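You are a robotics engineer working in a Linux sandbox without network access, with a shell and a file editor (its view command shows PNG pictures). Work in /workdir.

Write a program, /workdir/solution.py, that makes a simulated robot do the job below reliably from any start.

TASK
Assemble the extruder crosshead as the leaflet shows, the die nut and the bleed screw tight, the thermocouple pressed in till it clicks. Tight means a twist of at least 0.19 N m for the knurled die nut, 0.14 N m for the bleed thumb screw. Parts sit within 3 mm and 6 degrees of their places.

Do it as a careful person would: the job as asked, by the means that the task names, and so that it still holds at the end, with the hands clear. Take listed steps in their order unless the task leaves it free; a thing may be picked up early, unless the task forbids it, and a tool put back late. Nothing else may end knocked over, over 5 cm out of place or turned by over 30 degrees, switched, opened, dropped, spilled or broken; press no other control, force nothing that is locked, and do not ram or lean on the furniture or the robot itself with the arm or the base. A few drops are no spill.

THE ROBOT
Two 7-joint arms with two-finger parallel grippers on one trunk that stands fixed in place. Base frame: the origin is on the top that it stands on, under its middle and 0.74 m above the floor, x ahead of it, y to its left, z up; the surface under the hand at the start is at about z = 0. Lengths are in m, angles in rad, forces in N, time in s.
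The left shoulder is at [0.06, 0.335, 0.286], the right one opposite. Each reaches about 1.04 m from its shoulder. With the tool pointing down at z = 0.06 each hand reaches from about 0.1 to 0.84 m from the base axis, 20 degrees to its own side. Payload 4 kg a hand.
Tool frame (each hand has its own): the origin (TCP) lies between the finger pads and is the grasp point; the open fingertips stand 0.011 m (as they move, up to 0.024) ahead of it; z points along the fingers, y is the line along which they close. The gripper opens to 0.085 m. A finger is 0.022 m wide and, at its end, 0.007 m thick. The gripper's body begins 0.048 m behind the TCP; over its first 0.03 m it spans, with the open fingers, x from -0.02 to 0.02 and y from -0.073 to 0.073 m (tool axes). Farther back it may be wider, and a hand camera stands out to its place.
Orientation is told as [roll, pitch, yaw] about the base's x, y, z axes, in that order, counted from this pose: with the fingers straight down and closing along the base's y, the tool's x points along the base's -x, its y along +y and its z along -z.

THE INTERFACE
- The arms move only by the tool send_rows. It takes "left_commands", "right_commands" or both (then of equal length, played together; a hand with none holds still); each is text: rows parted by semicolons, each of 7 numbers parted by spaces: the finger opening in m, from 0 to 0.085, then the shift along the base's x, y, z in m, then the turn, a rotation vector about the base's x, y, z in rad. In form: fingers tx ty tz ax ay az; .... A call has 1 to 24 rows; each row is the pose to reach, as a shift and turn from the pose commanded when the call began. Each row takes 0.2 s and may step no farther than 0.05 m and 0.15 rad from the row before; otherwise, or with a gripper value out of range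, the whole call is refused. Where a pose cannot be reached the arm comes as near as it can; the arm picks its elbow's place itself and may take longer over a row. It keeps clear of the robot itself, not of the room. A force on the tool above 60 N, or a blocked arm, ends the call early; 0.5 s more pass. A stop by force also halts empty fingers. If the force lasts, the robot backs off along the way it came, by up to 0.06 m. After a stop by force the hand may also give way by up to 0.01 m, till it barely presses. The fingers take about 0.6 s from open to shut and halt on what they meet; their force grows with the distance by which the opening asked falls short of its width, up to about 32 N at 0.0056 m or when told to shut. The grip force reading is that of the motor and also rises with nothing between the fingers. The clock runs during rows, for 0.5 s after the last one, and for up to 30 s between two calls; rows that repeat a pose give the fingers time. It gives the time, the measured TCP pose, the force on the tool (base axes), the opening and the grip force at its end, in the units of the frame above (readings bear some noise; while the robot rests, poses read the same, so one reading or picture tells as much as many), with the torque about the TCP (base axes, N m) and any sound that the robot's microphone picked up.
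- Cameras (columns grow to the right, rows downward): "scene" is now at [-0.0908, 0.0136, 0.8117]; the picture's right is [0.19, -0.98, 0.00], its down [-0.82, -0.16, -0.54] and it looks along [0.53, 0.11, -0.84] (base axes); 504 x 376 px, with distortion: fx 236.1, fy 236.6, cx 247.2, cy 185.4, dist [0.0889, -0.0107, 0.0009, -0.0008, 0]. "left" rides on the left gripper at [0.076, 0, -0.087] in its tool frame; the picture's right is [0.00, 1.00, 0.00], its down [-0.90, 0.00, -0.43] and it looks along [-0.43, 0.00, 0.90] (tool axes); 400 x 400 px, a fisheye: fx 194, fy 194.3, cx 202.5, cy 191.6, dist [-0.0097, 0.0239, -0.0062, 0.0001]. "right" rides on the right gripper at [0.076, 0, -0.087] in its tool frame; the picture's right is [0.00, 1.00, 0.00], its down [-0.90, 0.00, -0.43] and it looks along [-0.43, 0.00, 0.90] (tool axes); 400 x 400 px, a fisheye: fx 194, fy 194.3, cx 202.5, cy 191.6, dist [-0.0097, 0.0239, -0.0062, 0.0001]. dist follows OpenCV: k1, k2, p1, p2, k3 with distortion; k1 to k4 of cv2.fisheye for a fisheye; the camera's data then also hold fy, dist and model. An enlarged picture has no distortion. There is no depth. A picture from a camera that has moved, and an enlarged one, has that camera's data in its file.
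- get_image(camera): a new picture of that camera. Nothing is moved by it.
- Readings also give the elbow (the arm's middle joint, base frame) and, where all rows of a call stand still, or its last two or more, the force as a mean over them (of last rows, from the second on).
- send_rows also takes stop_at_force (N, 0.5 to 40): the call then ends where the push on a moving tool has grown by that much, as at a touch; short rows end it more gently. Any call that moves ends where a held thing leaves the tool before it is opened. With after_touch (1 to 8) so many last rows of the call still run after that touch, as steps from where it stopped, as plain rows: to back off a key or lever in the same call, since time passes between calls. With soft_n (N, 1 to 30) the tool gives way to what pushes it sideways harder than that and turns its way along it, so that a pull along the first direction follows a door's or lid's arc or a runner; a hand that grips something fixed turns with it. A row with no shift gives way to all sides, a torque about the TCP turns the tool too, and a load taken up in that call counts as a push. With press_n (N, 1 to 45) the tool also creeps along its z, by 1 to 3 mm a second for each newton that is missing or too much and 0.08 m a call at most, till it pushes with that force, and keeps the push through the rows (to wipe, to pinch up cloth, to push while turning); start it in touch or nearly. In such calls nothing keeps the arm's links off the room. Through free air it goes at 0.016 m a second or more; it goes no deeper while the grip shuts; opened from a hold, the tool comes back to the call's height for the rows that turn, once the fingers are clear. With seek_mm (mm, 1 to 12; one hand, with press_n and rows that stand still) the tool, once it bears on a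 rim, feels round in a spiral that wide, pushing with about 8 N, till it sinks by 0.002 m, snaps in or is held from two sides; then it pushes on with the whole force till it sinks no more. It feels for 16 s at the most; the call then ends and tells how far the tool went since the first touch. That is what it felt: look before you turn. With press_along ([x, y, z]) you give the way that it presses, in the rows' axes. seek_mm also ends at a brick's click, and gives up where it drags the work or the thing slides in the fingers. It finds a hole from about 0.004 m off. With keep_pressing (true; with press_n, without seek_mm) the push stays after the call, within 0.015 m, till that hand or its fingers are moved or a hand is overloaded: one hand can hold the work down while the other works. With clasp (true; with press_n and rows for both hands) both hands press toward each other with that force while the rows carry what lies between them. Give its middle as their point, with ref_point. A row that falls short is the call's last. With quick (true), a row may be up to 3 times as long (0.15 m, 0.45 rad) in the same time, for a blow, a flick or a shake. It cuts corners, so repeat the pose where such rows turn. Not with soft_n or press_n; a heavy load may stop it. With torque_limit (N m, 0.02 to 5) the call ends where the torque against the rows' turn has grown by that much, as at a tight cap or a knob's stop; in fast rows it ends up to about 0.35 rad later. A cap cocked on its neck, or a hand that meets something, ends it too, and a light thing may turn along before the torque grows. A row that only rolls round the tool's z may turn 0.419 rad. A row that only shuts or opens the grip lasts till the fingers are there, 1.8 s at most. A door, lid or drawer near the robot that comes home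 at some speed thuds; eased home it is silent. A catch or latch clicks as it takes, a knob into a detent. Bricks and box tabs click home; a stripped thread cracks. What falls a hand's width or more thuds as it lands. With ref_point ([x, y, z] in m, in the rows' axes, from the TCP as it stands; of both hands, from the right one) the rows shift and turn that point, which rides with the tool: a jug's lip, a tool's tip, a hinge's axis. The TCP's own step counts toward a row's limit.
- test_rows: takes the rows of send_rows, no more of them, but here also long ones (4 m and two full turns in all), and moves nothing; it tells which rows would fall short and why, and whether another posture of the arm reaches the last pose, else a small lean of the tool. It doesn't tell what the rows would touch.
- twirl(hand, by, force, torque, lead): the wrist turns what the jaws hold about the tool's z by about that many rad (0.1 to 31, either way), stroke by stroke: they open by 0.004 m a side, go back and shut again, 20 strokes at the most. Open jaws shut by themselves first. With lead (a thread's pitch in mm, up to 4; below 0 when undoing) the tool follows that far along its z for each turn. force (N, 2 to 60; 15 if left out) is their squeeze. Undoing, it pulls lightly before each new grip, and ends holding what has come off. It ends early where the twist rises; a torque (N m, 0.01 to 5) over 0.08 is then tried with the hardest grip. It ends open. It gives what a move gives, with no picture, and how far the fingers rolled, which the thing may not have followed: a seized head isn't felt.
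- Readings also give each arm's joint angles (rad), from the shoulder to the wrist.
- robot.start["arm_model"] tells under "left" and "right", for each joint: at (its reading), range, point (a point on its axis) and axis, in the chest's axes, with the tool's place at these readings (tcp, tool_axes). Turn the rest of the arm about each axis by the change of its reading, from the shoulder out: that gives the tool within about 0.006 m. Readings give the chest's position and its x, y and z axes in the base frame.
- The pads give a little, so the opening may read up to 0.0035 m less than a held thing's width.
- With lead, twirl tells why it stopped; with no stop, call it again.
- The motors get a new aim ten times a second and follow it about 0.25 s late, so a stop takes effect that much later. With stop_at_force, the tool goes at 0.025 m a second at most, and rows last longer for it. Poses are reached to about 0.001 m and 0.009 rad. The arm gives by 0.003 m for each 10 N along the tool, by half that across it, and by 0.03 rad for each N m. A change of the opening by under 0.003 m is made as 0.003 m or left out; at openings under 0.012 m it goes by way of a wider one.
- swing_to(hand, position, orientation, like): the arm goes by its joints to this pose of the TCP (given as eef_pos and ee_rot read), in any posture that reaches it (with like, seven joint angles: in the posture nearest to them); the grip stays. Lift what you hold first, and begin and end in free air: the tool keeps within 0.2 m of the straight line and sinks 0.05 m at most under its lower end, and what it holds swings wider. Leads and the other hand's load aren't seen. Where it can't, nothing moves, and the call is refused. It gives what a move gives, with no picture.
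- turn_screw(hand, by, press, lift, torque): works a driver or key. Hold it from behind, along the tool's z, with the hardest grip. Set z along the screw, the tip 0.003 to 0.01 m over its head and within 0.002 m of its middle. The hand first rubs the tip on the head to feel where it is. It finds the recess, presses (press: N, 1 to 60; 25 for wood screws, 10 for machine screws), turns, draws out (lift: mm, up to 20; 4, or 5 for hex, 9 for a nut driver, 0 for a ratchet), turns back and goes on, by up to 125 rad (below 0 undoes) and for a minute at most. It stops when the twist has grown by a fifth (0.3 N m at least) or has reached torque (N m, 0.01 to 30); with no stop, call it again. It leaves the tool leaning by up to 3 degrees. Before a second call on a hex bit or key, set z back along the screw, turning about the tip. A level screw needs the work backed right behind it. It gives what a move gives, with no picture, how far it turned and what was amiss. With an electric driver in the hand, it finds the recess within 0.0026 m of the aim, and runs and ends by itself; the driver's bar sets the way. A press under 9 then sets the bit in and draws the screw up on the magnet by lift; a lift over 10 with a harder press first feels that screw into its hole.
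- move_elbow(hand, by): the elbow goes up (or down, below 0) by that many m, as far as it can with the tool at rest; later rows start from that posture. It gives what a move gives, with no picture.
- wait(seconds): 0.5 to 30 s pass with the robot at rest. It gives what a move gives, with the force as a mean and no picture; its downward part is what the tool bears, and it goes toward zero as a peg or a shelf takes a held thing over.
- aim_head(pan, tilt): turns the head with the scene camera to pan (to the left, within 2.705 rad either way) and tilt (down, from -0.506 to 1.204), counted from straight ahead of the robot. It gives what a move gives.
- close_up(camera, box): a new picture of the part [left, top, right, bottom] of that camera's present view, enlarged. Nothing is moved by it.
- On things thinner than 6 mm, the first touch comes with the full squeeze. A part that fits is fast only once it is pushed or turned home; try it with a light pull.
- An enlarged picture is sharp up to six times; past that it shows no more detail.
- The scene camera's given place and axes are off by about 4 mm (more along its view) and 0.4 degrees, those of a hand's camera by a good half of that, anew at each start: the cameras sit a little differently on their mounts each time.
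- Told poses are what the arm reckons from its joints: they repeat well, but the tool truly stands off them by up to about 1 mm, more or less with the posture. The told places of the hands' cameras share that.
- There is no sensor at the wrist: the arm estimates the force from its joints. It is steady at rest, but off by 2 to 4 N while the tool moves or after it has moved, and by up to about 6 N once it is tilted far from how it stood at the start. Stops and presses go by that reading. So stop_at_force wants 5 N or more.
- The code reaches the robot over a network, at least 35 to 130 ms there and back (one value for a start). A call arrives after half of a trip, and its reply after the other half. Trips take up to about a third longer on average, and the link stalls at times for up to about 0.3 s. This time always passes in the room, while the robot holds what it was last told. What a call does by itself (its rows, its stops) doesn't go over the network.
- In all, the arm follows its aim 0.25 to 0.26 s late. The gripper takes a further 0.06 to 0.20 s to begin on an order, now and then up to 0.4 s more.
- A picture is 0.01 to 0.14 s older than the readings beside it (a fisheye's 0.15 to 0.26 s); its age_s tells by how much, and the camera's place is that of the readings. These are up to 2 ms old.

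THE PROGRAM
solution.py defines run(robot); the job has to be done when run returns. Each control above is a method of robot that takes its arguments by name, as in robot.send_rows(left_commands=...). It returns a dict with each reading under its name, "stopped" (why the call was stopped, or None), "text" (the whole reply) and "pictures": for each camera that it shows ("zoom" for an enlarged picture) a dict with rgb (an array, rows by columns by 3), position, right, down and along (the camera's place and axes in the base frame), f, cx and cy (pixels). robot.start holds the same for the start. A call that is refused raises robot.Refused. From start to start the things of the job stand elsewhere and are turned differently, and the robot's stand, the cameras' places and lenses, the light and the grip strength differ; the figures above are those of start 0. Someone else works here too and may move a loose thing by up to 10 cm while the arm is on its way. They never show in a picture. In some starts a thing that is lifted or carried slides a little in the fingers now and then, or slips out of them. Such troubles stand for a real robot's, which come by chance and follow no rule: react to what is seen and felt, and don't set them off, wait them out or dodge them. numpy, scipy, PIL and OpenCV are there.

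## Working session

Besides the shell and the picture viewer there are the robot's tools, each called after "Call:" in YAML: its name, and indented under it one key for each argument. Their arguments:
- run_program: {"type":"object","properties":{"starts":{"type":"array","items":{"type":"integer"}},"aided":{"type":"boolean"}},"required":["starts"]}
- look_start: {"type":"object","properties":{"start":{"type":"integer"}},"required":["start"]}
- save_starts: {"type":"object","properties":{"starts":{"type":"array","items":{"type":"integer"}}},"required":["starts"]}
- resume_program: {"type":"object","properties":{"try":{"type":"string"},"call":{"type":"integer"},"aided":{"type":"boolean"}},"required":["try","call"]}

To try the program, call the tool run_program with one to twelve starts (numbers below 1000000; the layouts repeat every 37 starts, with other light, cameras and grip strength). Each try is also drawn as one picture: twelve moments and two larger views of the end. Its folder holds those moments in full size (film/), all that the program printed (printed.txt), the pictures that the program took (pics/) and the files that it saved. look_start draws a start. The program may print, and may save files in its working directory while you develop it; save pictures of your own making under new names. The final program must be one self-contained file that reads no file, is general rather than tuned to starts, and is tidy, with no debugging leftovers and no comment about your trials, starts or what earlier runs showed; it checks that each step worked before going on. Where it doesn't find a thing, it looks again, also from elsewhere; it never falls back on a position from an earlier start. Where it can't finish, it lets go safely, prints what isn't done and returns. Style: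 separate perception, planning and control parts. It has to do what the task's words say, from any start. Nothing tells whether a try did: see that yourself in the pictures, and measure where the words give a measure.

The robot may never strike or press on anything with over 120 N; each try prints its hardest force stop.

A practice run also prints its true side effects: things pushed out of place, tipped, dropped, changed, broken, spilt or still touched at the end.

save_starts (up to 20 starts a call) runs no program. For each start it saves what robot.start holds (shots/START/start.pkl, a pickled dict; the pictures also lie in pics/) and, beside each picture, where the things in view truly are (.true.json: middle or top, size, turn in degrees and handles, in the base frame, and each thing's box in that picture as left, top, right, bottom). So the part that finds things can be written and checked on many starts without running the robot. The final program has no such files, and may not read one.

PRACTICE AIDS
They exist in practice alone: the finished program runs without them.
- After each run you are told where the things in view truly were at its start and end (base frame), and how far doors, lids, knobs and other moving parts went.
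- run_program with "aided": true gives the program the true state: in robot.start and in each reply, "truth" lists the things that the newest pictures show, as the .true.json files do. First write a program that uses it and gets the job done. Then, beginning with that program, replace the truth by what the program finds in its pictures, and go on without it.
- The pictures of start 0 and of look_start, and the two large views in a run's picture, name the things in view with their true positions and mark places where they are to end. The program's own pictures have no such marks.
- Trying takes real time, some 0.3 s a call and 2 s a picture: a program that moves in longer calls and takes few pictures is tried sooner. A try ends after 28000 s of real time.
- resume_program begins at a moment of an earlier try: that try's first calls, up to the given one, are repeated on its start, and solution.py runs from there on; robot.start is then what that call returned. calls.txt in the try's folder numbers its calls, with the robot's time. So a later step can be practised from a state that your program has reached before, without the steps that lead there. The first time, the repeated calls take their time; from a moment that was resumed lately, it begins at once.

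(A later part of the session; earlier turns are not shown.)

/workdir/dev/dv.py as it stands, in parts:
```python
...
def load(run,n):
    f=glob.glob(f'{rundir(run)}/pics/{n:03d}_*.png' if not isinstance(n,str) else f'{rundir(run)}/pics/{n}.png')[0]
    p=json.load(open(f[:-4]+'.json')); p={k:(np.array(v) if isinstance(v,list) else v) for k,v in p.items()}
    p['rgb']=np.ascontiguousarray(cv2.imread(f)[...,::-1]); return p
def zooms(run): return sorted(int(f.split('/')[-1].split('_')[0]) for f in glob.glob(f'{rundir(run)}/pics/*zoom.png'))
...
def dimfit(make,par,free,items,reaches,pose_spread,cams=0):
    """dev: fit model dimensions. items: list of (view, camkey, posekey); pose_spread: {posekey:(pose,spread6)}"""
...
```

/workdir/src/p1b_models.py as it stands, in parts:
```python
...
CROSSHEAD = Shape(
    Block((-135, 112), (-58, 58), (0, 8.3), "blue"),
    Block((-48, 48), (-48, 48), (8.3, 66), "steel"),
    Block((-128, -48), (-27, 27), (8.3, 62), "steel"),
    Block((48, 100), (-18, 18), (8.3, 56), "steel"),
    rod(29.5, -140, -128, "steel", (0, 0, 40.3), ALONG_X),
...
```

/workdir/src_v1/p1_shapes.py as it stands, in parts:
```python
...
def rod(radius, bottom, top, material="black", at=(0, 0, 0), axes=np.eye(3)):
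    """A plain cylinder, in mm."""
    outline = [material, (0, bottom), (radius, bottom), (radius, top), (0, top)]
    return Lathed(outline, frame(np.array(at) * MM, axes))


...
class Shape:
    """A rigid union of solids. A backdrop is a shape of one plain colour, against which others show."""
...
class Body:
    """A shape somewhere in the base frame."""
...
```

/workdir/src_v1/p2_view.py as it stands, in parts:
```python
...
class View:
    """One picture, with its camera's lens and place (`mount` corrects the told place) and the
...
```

View /workdir/pics/m.png

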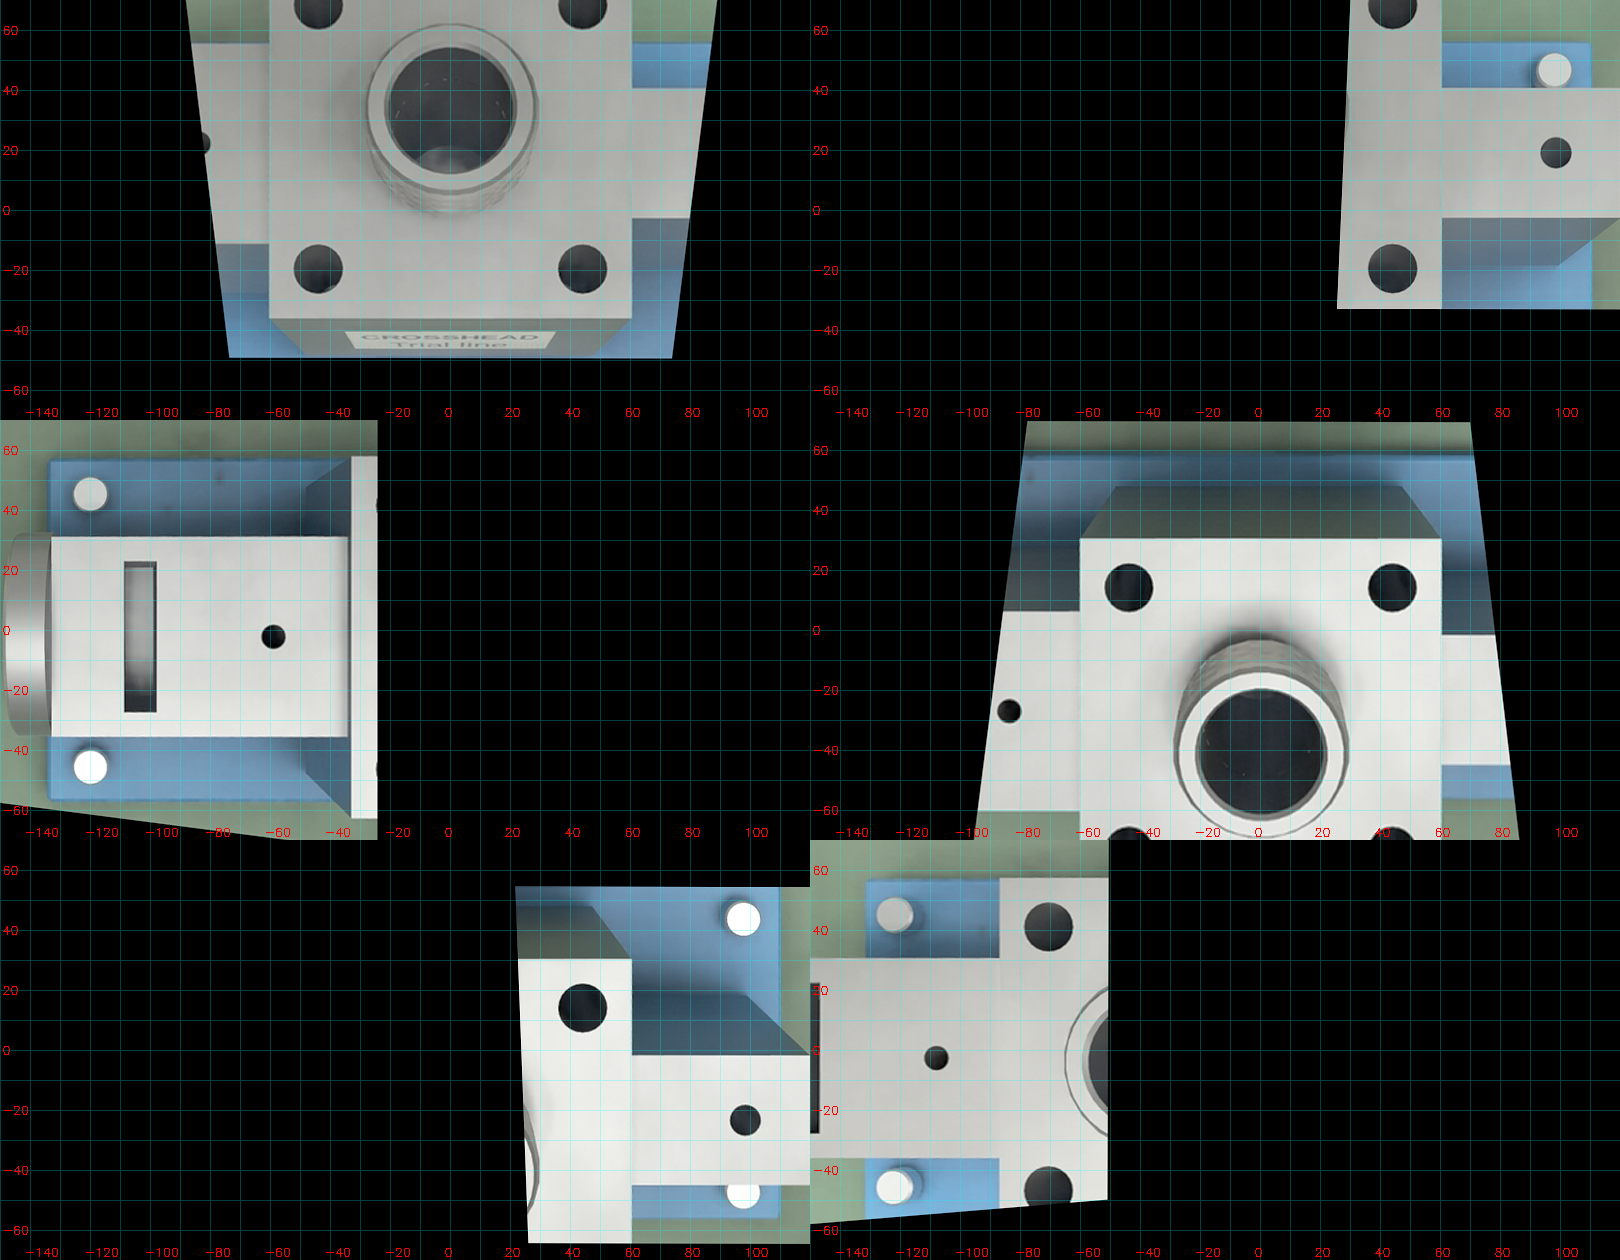

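```bash
cd /workdir/dev; export OMP_NUM_THREADS=1 OPENBLAS_NUM_THREADS=1; cp /tmp/xh2.pkl . ; cat > t13.py <<'E'
from d9 import *
par,poses,mounts=pickle.load(open('xh2.pkl','rb'))
items=[]
for r,P in poses.items():
    for n in zooms(r)[:15]:
        v=View(load(r,n)); v.told=v.told@mounts[r]; v.screens=[Body(CROSSHEAD,P)]; items.append((v,None,r))
make=lambda p:Shape(*(rod(p['r'],8.3,p['h'],'steel',(x,y,0)) for x in (p['a'],p['b']) for y in (-p['y'],p['y'])))
dimfit(make,dict(r=5.5,h=13,a=-121,b=98,y=45.5),['r','h','a','b','y'],items,[.002,.001,.001,.0005,.0003],{r:(P,[1e-5]*6) for r,P in poses.items()})
E
python3 t13.py; grep -n "twirl" -A3 ../runs/009_start5/log.txt | cut -c1-330 | sed -n '1,200p' | grep -v TRUTH | grep -v close_up | tail -42
```

```text
rms px 0.617571266641596 r=5.44(0.02) h=14.55(0.07) a=-119.96(0.05) b=96.79(0.05) y=44.90(0.03)
239:twirl [-0.4  0.4  1.9] [-0.0086  0.017   0.9077]
242-  #135 430.8 send_rows l  [ 250.2 -142.3   86.7] w34.1 F [-1.  -0.2  1.2] q [ 0.75  0.85 -0.74  1.58  0.65  0.97  1.58] 
--
390:  #228 607.2 twirl l {'by': 6.28, 'force': 15, 'torque': 0.25, 'lead': 2} [249.6 -60.3 106.2] w68.4 F [-1.  -0.1 -0.2] q [ 0.65  0.67 -0.69  1.81  0.52  0.86  1.54] 
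391-      | fingers rolled: 6.283
392-      | strokes: 4
393:twirl [-0.1  1.7 12.1] [0.0029 0.018  0.0046]
396:  #230 639.0 twirl l {'by': 6.28, 'force': 15, 'torque': 0.25, 'lead': 2} [250.3 -60.2 105.7] w68.4 F [-1.   0.1  1. ] q [ 0.6   0.7  -0.77  1.82  0.59  0.88  1.49] 
397-      | fingers rolled: 6.283
398-      | strokes: 4
399:twirl [ 0.6  1.8 11.6] [-0.0011  0.019   0.0056]
402:  #232 705.5 twirl l {'by': 20, 'force': 15, 'torque': 0.25, 'lead': 2} [250.7 -59.9 106. ] w68.4 F [-0.6 -0.8  1.7] q [ 0.79  0.6  -0.46  1.83  0.34  0.78  0.47] the twist at the wrist rose to the torque asked for
403-      | fingers rolled: 12.287
404-      | strokes: 7
405-      | stopped: the twist at the wrist rose to the torque asked for
406:twirl [ 1.   2.1 11.9] [0.0028 0.0179 1.2485]
409:  #234 717.0 twirl l {'by': 20, 'force': 15, 'torque': 0.25, 'lead': 2} [250.4 -59.9 106.1] w68.4 F [-0.5 -0.3  0.8] q [ 0.78  0.6  -0.47  1.83  0.35  0.79  0.48] the twist at the wrist rose to the torque asked for
410-      | fingers rolled: 0.017
411-      | strokes: 2
412-      | stopped: the twist at the wrist rose to the torque asked for
413:twirl [ 0.7  2.1 12. ] [0.0053 0.0182 1.2345]
416:  #236 728.5 twirl l {'by': 20, 'force': 15, 'torque': 0.25, 'lead': 2} [250.3 -60.  106.1] w68.4 F [-0.4 -0.5  1.4] q [ 0.78  0.6  -0.48  1.83  0.35  0.79  0.49] the twist at the wrist rose to the torque asked for
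417-      | fingers rolled: 0.017
418-      | strokes: 2
419-      | stopped: the twist at the wrist rose to the torque asked for
420:twirl [ 0.6  2.  12. ] [0.0031 0.0178 1.2125]
423:  #238 740.0 twirl l {'by': 20, 'force': 15, 'torque': 0.25, 'lead': 2} [250.3 -59.9 106. ] w68.4 F [-2.1  0.3  1.5] q [ 0.77  0.61 -0.49  1.83  0.37  0.79  0.53] the twist at the wrist rose to the torque asked for
424-      | fingers rolled: 0.017
425-      | strokes: 2
426-      | stopped: the twist at the wrist rose to the torque asked for
427:twirl [ 0.6  2.1 11.9] [0.0012 0.0135 1.1565]
430:  #240 751.8 twirl l {'by': 20, 'force': 15, 'torque': 0.25, 'lead': 2} [250.  -59.8 105.4] w68.0 F [-1.5  0.5  1.7] q [ 0.78  0.6  -0.49  1.84  0.38  0.78  0.54] the twist at the wrist rose to the torque asked for
431-      | fingers rolled: 0.017
432-      | strokes: 2
433-      | stopped: the twist at the wrist rose to the torque asked for
434:twirl [ 0.3  2.2 11.3] [-0.0052  0.008   1.1386]
437:  #242 763.5 twirl l {'by': 20, 'force': 15, 'torque': 0.25, 'lead': 2} [250.4 -59.9 105.2] w67.5 F [-1.6 -0.4  1.6] q [ 0.75  0.61 -0.52  1.84  0.4   0.78  0.62] the twist at the wrist rose to the torque asked for
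438-      | fingers rolled: 0.035
439-      | strokes: 2
440-      | stopped: the twist at the wrist rose to the torque asked for
441:twirl [ 0.7  2.1 11.1] [-0.0052  0.0091  1.0346]
444-  #244 764.8 send_rows l  [250.4 -59.9 105.1] w62.7 F [-1.6 -0.5  1.3] q [ 0.75  0.61 -0.52  1.84  0.4   0.78  0.62] 
```

```bash
cd /workdir; sed -n '150,242p' runs/009_start5/log.txt | cut -c1-260 | grep -v close_up | head -70; sed -n '372,392p' runs/009_start5/log.txt | cut -c1-260
```

```text
      | stopped in row 3 (right hand): it sank and bears again, or is held from two sides; the commanded pose is now the measured one
seek [ 1.9  2.7 -4.8]
  #97 157.4 send_rows r {'stop_at_force': 8} [267.4  -6.5  92.9] w13.6 F [-1.  -1.1  9.3] q [ 0.56  0.95  0.34  1.9   2.06 -1.46 -0.18] 
descent2 [ 1.9  2.6 -5.1]
  #98 159.6 send_rows r {'press_n': 12, 'press_along': [0, 0, -1]} [267.5  -6.4  92.7] w13.6 F [-1.2 -1.5 12. ] q [ 0.56  0.95  0.33  1.9   2.06 -1.47 -0.18] 
press 12 [ 2.   2.7 -5.3]
  #99 161.8 send_rows r {'press_n': 20, 'press_along': [0, 0, -1]} [267.4  -6.9  91.2] w13.6 F [-0.9 -5.3 18.9] q [ 0.55  0.96  0.33  1.9   2.06 -1.47 -0.17] 
      | heard: snap
press 20 [ 1.9  2.2 -6.8]
  #100 164.0 send_rows r {'press_n': 30, 'press_along': [0, 0, -1]} [266.9  -7.2  88.3] w13.6 F [-0.8 -5.4 28.8] q [ 0.55  0.97  0.32  1.89  2.06 -1.47 -0.17] 
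press 30 [ 1.4  1.9 -9.7]
  #101 166.0 send_rows r  [266.7  -7.6  88.2] w22.4 F [ 0.2 -0.4  1. ] q [ 0.55  0.97  0.32  1.9   2.06 -1.46 -0.16] 
  #102 167.6 send_rows r  [267.4  -6.6 135.5] w22.4 F [ 0.7 -0.1 -0.1] q [ 0.56  0.84  0.34  1.91  2.1  -1.49 -0.26] 
TRUTH {'name': 'yellow thermocouple', 'centre': [0.25, 0.008, 0.07], 'size': [0.016, 0.016, 0.052], 'yaw': -55.0, 'tilt': 0, 'foot_top_z': [0.044, 0.096]}
RESULT thermocouple [-69.2   0.5  44. ]
===== bleed screw
leg left 0 [0.     0.     0.0408] True
  #104 171.6 swing_to r  [319.3 144.  925.5] w22.4 F [ 1.2 -4.2  0.3] q [ 0.06 -0.    0.06 -0.    0.01 -0.   -0.01] 
  #105 178.1 swing_to r  [ 309.7 -538.5  609.9] w22.4 F [ 0.7 -0.8  0.3] q [ 0.03  0.    0.01  0.    0.01  0.   -0.02] 
  #106 179.7 send_rows l  [309.7 538.5 609.8] w38.7 F [ 2.5 -1.6 -0.1] q [-0.7 -0.3 -0.   1.3 -0.   1.5  2.4] 
  #107 183.8 swing_to l  [383.1 -72.2 140.4] w38.5 F [0.5 0.1 1.4] q [-0.01  0.01 -0.01 -0.    0.01  0.01 -0.01] 
  #108 185.0 send_rows l  [383.4 -72.  140.7] w38.5 F [ 0.6 -0.1  1.4] q [ 0.56  0.72 -0.56  1.49  0.41  1.05  2.41] 
TRUTH {'name': 'bleed thumb screw', 'centre': [0.383, -0.072, 0.016], 'size': [0.026, 0.026, 0.031], 'yaw': 92.0, 'tilt': 0, 'foot_top_z': [0.0, 0.031]}
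  #110 186.5 send_rows l  [382.2 -72.5  60.5] w38.5 F [-0.5  0.   1.1] q [ 0.6   0.83 -0.5   1.57  0.49  0.86  2.34] 
  #111 187.9 send_rows l {'stop_at_force': 10} [382.9 -71.1  41.5] w38.5 F [-0.9  1.1  1.6] q [ 0.6   0.86 -0.49  1.59  0.52  0.82  2.33] 
  #112 189.3 send_rows l  [383.1 -71.3  41.9] w26.4 F [-1.3  0.8  1.8] q [ 0.61  0.86 -0.49  1.58  0.51  0.83  2.33] 
  #113 190.9 send_rows l  [382.7 -71.6 140.8] w26.4 F [ 0.1 -0.7  0.7] q [ 0.55  0.72 -0.59  1.5   0.43  1.05  2.4 ] 
  #114 192.5 swing_to l  [ 250.1 -143.3  144. ] w26.4 F [-0.9  0.9 -0.6] q [ 0.01 -0.    0.01 -0.   -0.01  0.    0.  ] 
  #115 193.9 send_rows l  [ 250.2 -142.2  105.5] w26.4 F [ 0.1 -0.3 -0.6] q [ 0.88  0.75 -0.51  1.56  0.42  0.95  2.65] 
hover [-0.4  0.5 20.6] [0.0019 0.0046 0.0037]
TRUTH {'name': 'bleed thumb screw', 'centre': [0.25, -0.142, 0.079], 'size': [0.026, 0.026, 0.031], 'yaw': 60.0, 'tilt': 3, 'foot_top_z': [0.063, 0.096]}
  #117 195.5 send_rows l {'stop_at_force': 8} [ 249.6 -142.1   92.7] w26.0 F [-0.2  0.5  1.8] q [ 0.89  0.77 -0.5   1.57  0.44  0.92  2.64] stopped in row 2 (left hand): the force on the tool changed by as much as was asked; the commanded pose now lies on the 
      | stopped in row 2 (left hand): the force on the tool changed by as much as was asked; the commanded pose now lies on the row's line, as far along as the tool got
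descent [-1.   0.6  7.8] mouth 13
TRUTH {'name': 'bleed thumb screw', 'centre': [0.25, -0.142, 0.066], 'size': [0.026, 0.026, 0.031], 'yaw': 60.0, 'tilt': 0, 'foot_top_z': [0.051, 0.082]}
  #119 226.4 twirl l {'by': 6.28, 'force': 15, 'torque': 0.19, 'lead': 1.25} [ 250.  -142.5   91.6] w38.7 F [-0.3 -0.9  1.3] q [ 0.73  0.87 -0.82  1.57  0.71  1.02  2.44] 
      | fingers rolled: 6.283
      | strokes: 3
twirl [-0.6  0.2  6.7] [-0.0078  0.0035 -0.0004]
TRUTH {'name': 'bleed thumb screw', 'centre': [0.25, -0.142, 0.065], 'size': [0.026, 0.026, 0.031], 'yaw': 61.0, 'tilt': 0, 'foot_top_z': [0.049, 0.08]}
  #121 258.0 twirl l {'by': 6.28, 'force': 15, 'torque': 0.19, 'lead': 1.25} [ 250.1 -142.4   91.1] w38.7 F [-0.3 -0.3  0.3] q [ 0.68  0.91 -0.91  1.58  0.79  1.05  2.37] 
      | fingers rolled: 6.283
      | strokes: 3
twirl [-0.5  0.3  6.2] [-0.0135  0.0072  0.0066]
TRUTH {'name': 'bleed thumb screw', 'centre': [0.25, -0.142, 0.064], 'size': [0.026, 0.026, 0.031], 'yaw': 61.0, 'tilt': 0, 'foot_top_z': [0.048, 0.079]}
  #123 331.4 twirl l {'by': 20, 'force': 15, 'torque': 0.19, 'lead': 1.25} [ 250.  -142.3   88.7] w38.7 F [-0.6 -0.4  1.1] q [ 0.63  0.98 -1.04  1.57  0.92  1.13  2.82] 
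      | fingers rolled: 16.232
      | strokes: 6
twirl [-0.6  0.4  3.8] [-0.0071 -0.0009 -0.5283]
TRUTH {'name': 'bleed thumb screw', 'centre': [0.25, -0.142, 0.061], 'size': [0.026, 0.026, 0.031], 'yaw': -149.0, 'tilt': 0, 'foot_top_z': [0.045, 0.076]}
  #125 382.9 twirl l {'by': 20, 'force': 15, 'torque': 0.19, 'lead': 1.25} [ 249.9 -142.2   87. ] w38.7 F [-0.2  0.3  0.3] q [ 0.78  0.82 -0.68  1.59  0.6   0.94  1.36] the twist at the wrist rose to the torque asked for
      | fingers rolled: 8.762
      | strokes: 5
      | stopped: the twist at the wrist rose to the torque asked for
twirl [-0.7  0.5  2.1] [-0.0166  0.0166  1.1586]
TRUTH {'name': 'bleed thumb screw', 'centre': [0.25, -0.142, 0.059], 'size': [0.026, 0.026, 0.031], 'yaw': 67.0, 'tilt': 0, 'foot_top_z': [0.043, 0.074]}
  #127 394.4 twirl l {'by': 20, 'force': 15, 'torque': 0.19, 'lead': 1.25} [ 250.  -142.2   86.8] w38.7 F [-0.4 -0.2  1.9] q [ 0.78  0.82 -0.69  1.59  0.6   0.94  1.4 ] the twist at the wrist rose to the torque asked for
      | fingers rolled: 0.035
      | strokes: 2
      | stopped: the twist at the wrist rose to the torque asked for
twirl [-0.6  0.5  1.9] [-0.0161  0.0168  1.1166]
TRUTH {'name': 'bleed thumb screw', 'centre': [0.25, -0.142, 0.059], 'size': [0.026, 0.026, 0.031], 'yaw': 64.0, 'tilt': 0, 'foot_top_z': [0.043, 0.074]}
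  #129 406.0 twirl l {'by': 20, 'force': 15, 'torque': 0.19, 'lead': 1.25} [ 250.  -142.2   86.7] w38.7 F [-0.3 -0.2  0.7] q [ 0.78  0.83 -0.7   1.58  0.61  0.94  1.43] the twist at the wrist rose to the torque asked for
      | fingers rolled: 0.035
      | strokes: 2
      | stopped: the twist at the wrist rose to the torque asked for
twirl [-0.6  0.5  1.8] [-0.0149  0.0166  1.0837]
TRUTH {'name': 'bleed thumb screw', 'centre': [0.25, -0.142, 0.059], 'size': [0.026, 0.026, 0.031], 'yaw': 63.0, 'tilt': 0, 'foot_top_z': [0.043, 0.074]}
  #131 417.5 twirl l {'by': 20, 'force': 15, 'torque': 0.19, 'lead': 1.25} [ 249.8 -142.2   86.6] w38.5 F [-0.6  0.   1. ] q [ 0.77  0.83 -0.7   1.58  0.61  0.95  1.45] the twist at the wrist rose to the torque asked for
      | fingers rolled: 0.0
  #216 559.8 swing_to l  [ 377.  -231.9  123.7] w66.0 F [-1.6 -0.3  1.8] q [-0.02  0.   -0.07 -0.    0.06  0.   -0.03] 
  #217 561.0 send_rows l  [ 376.8 -231.9  124.2] w66.0 F [-1.2  0.   2.1] q [ 1.04  0.96 -0.04  0.91  0.04  1.27  2.04] 
  #218 close_up {'camera': 'left', 'box': [138, 118, 267, 247]}
TRUTH {'name': 'knurled die nut', 'centre': [0.377, -0.232, 0.032], 'size': [0.054, 0.054, 0.063], 'yaw': -89.0, 'tilt': 0, 'foot_top_z': [0.0, 0.063]}
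  #219 562.5 send_rows l  [ 377.5 -232.1   45. ] w66.0 F [-0.8  0.1  1.3] q [ 1.03  1.05 -0.06  0.99  0.05  1.1   2.05] 
  #220 563.9 send_rows l {'stop_at_force': 10} [ 376.7 -231.8   22.9] w66.0 F [-0.6 -0.3  1.5] q [ 1.03  1.08 -0.06  1.    0.06  1.06  2.04] 
  #221 565.6 send_rows l  [ 376.9 -232.8   25.1] w60.7 F [-0.2 -0.7  3.4] q [ 1.03  1.08 -0.06  1.    0.06  1.06  2.04] 
  #222 567.2 send_rows l  [ 376.6 -230.6  122. ] w56.1 F [-0.8 -0.8 -2.7] q [ 1.03  0.96 -0.05  0.92  0.04  1.26  2.05] 
  #223 570.1 swing_to l  [249.9 -60.7 189.5] w56.1 F [-0.9 -0.7 -2.5] q [ 0. -0. -0. -0.  0.  0. -0.] 
  #224 571.5 send_rows l  [249.3 -62.5 162.2] w56.1 F [-0.4 -0.3 -2.1] q [ 1.1   0.46 -0.01  1.77 -0.    0.91  2.02] 
  #225 close_up {'camera': 'left', 'box': [117, 136, 292, 311]}
hover [-0.4 -0.5 68.1] [-0.006   0.003   0.0006]
TRUTH {'name': 'knurled die nut', 'centre': [0.25, -0.062, 0.166], 'size': [0.054, 0.054, 0.063], 'yaw': -89.0, 'tilt': 1, 'foot_top_z': [0.134, 0.198]}
  #226 574.9 send_rows l {'stop_at_force': 8} [249.7 -60.4 106.9] w53.9 F [-1.8  2.3 -2.1] q [1.12 0.55 0.   1.84 0.   0.75 2.02] stopped in row 4 (left hand): the force on the tool changed by as much as was asked; the commanded pose now lies on the row's line
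      | stopped in row 4 (left hand): the force on the tool changed by as much as was asked; the commanded pose now lies on the row's line, as far along as the tool got
descent [ 0.   1.6 12.8] mouth 13
  #227 close_up {'camera': 'left', 'box': [111, 137, 291, 317]}
TRUTH {'name': 'knurled die nut', 'centre': [0.25, -0.06, 0.109], 'size': [0.054, 0.054, 0.063], 'yaw': -91.0, 'tilt': 0, 'foot_top_z': [0.077, 0.14]}
  #228 607.2 twirl l {'by': 6.28, 'force': 15, 'torque': 0.25, 'lead': 2} [249.6 -60.3 106.2] w68.4 F [-1.  -0.1 -0.2] q [ 0.65  0.67 -0.69  1.81  0.52  0.86  1.54] 
      | fingers rolled: 6.283
      | strokes: 4
```

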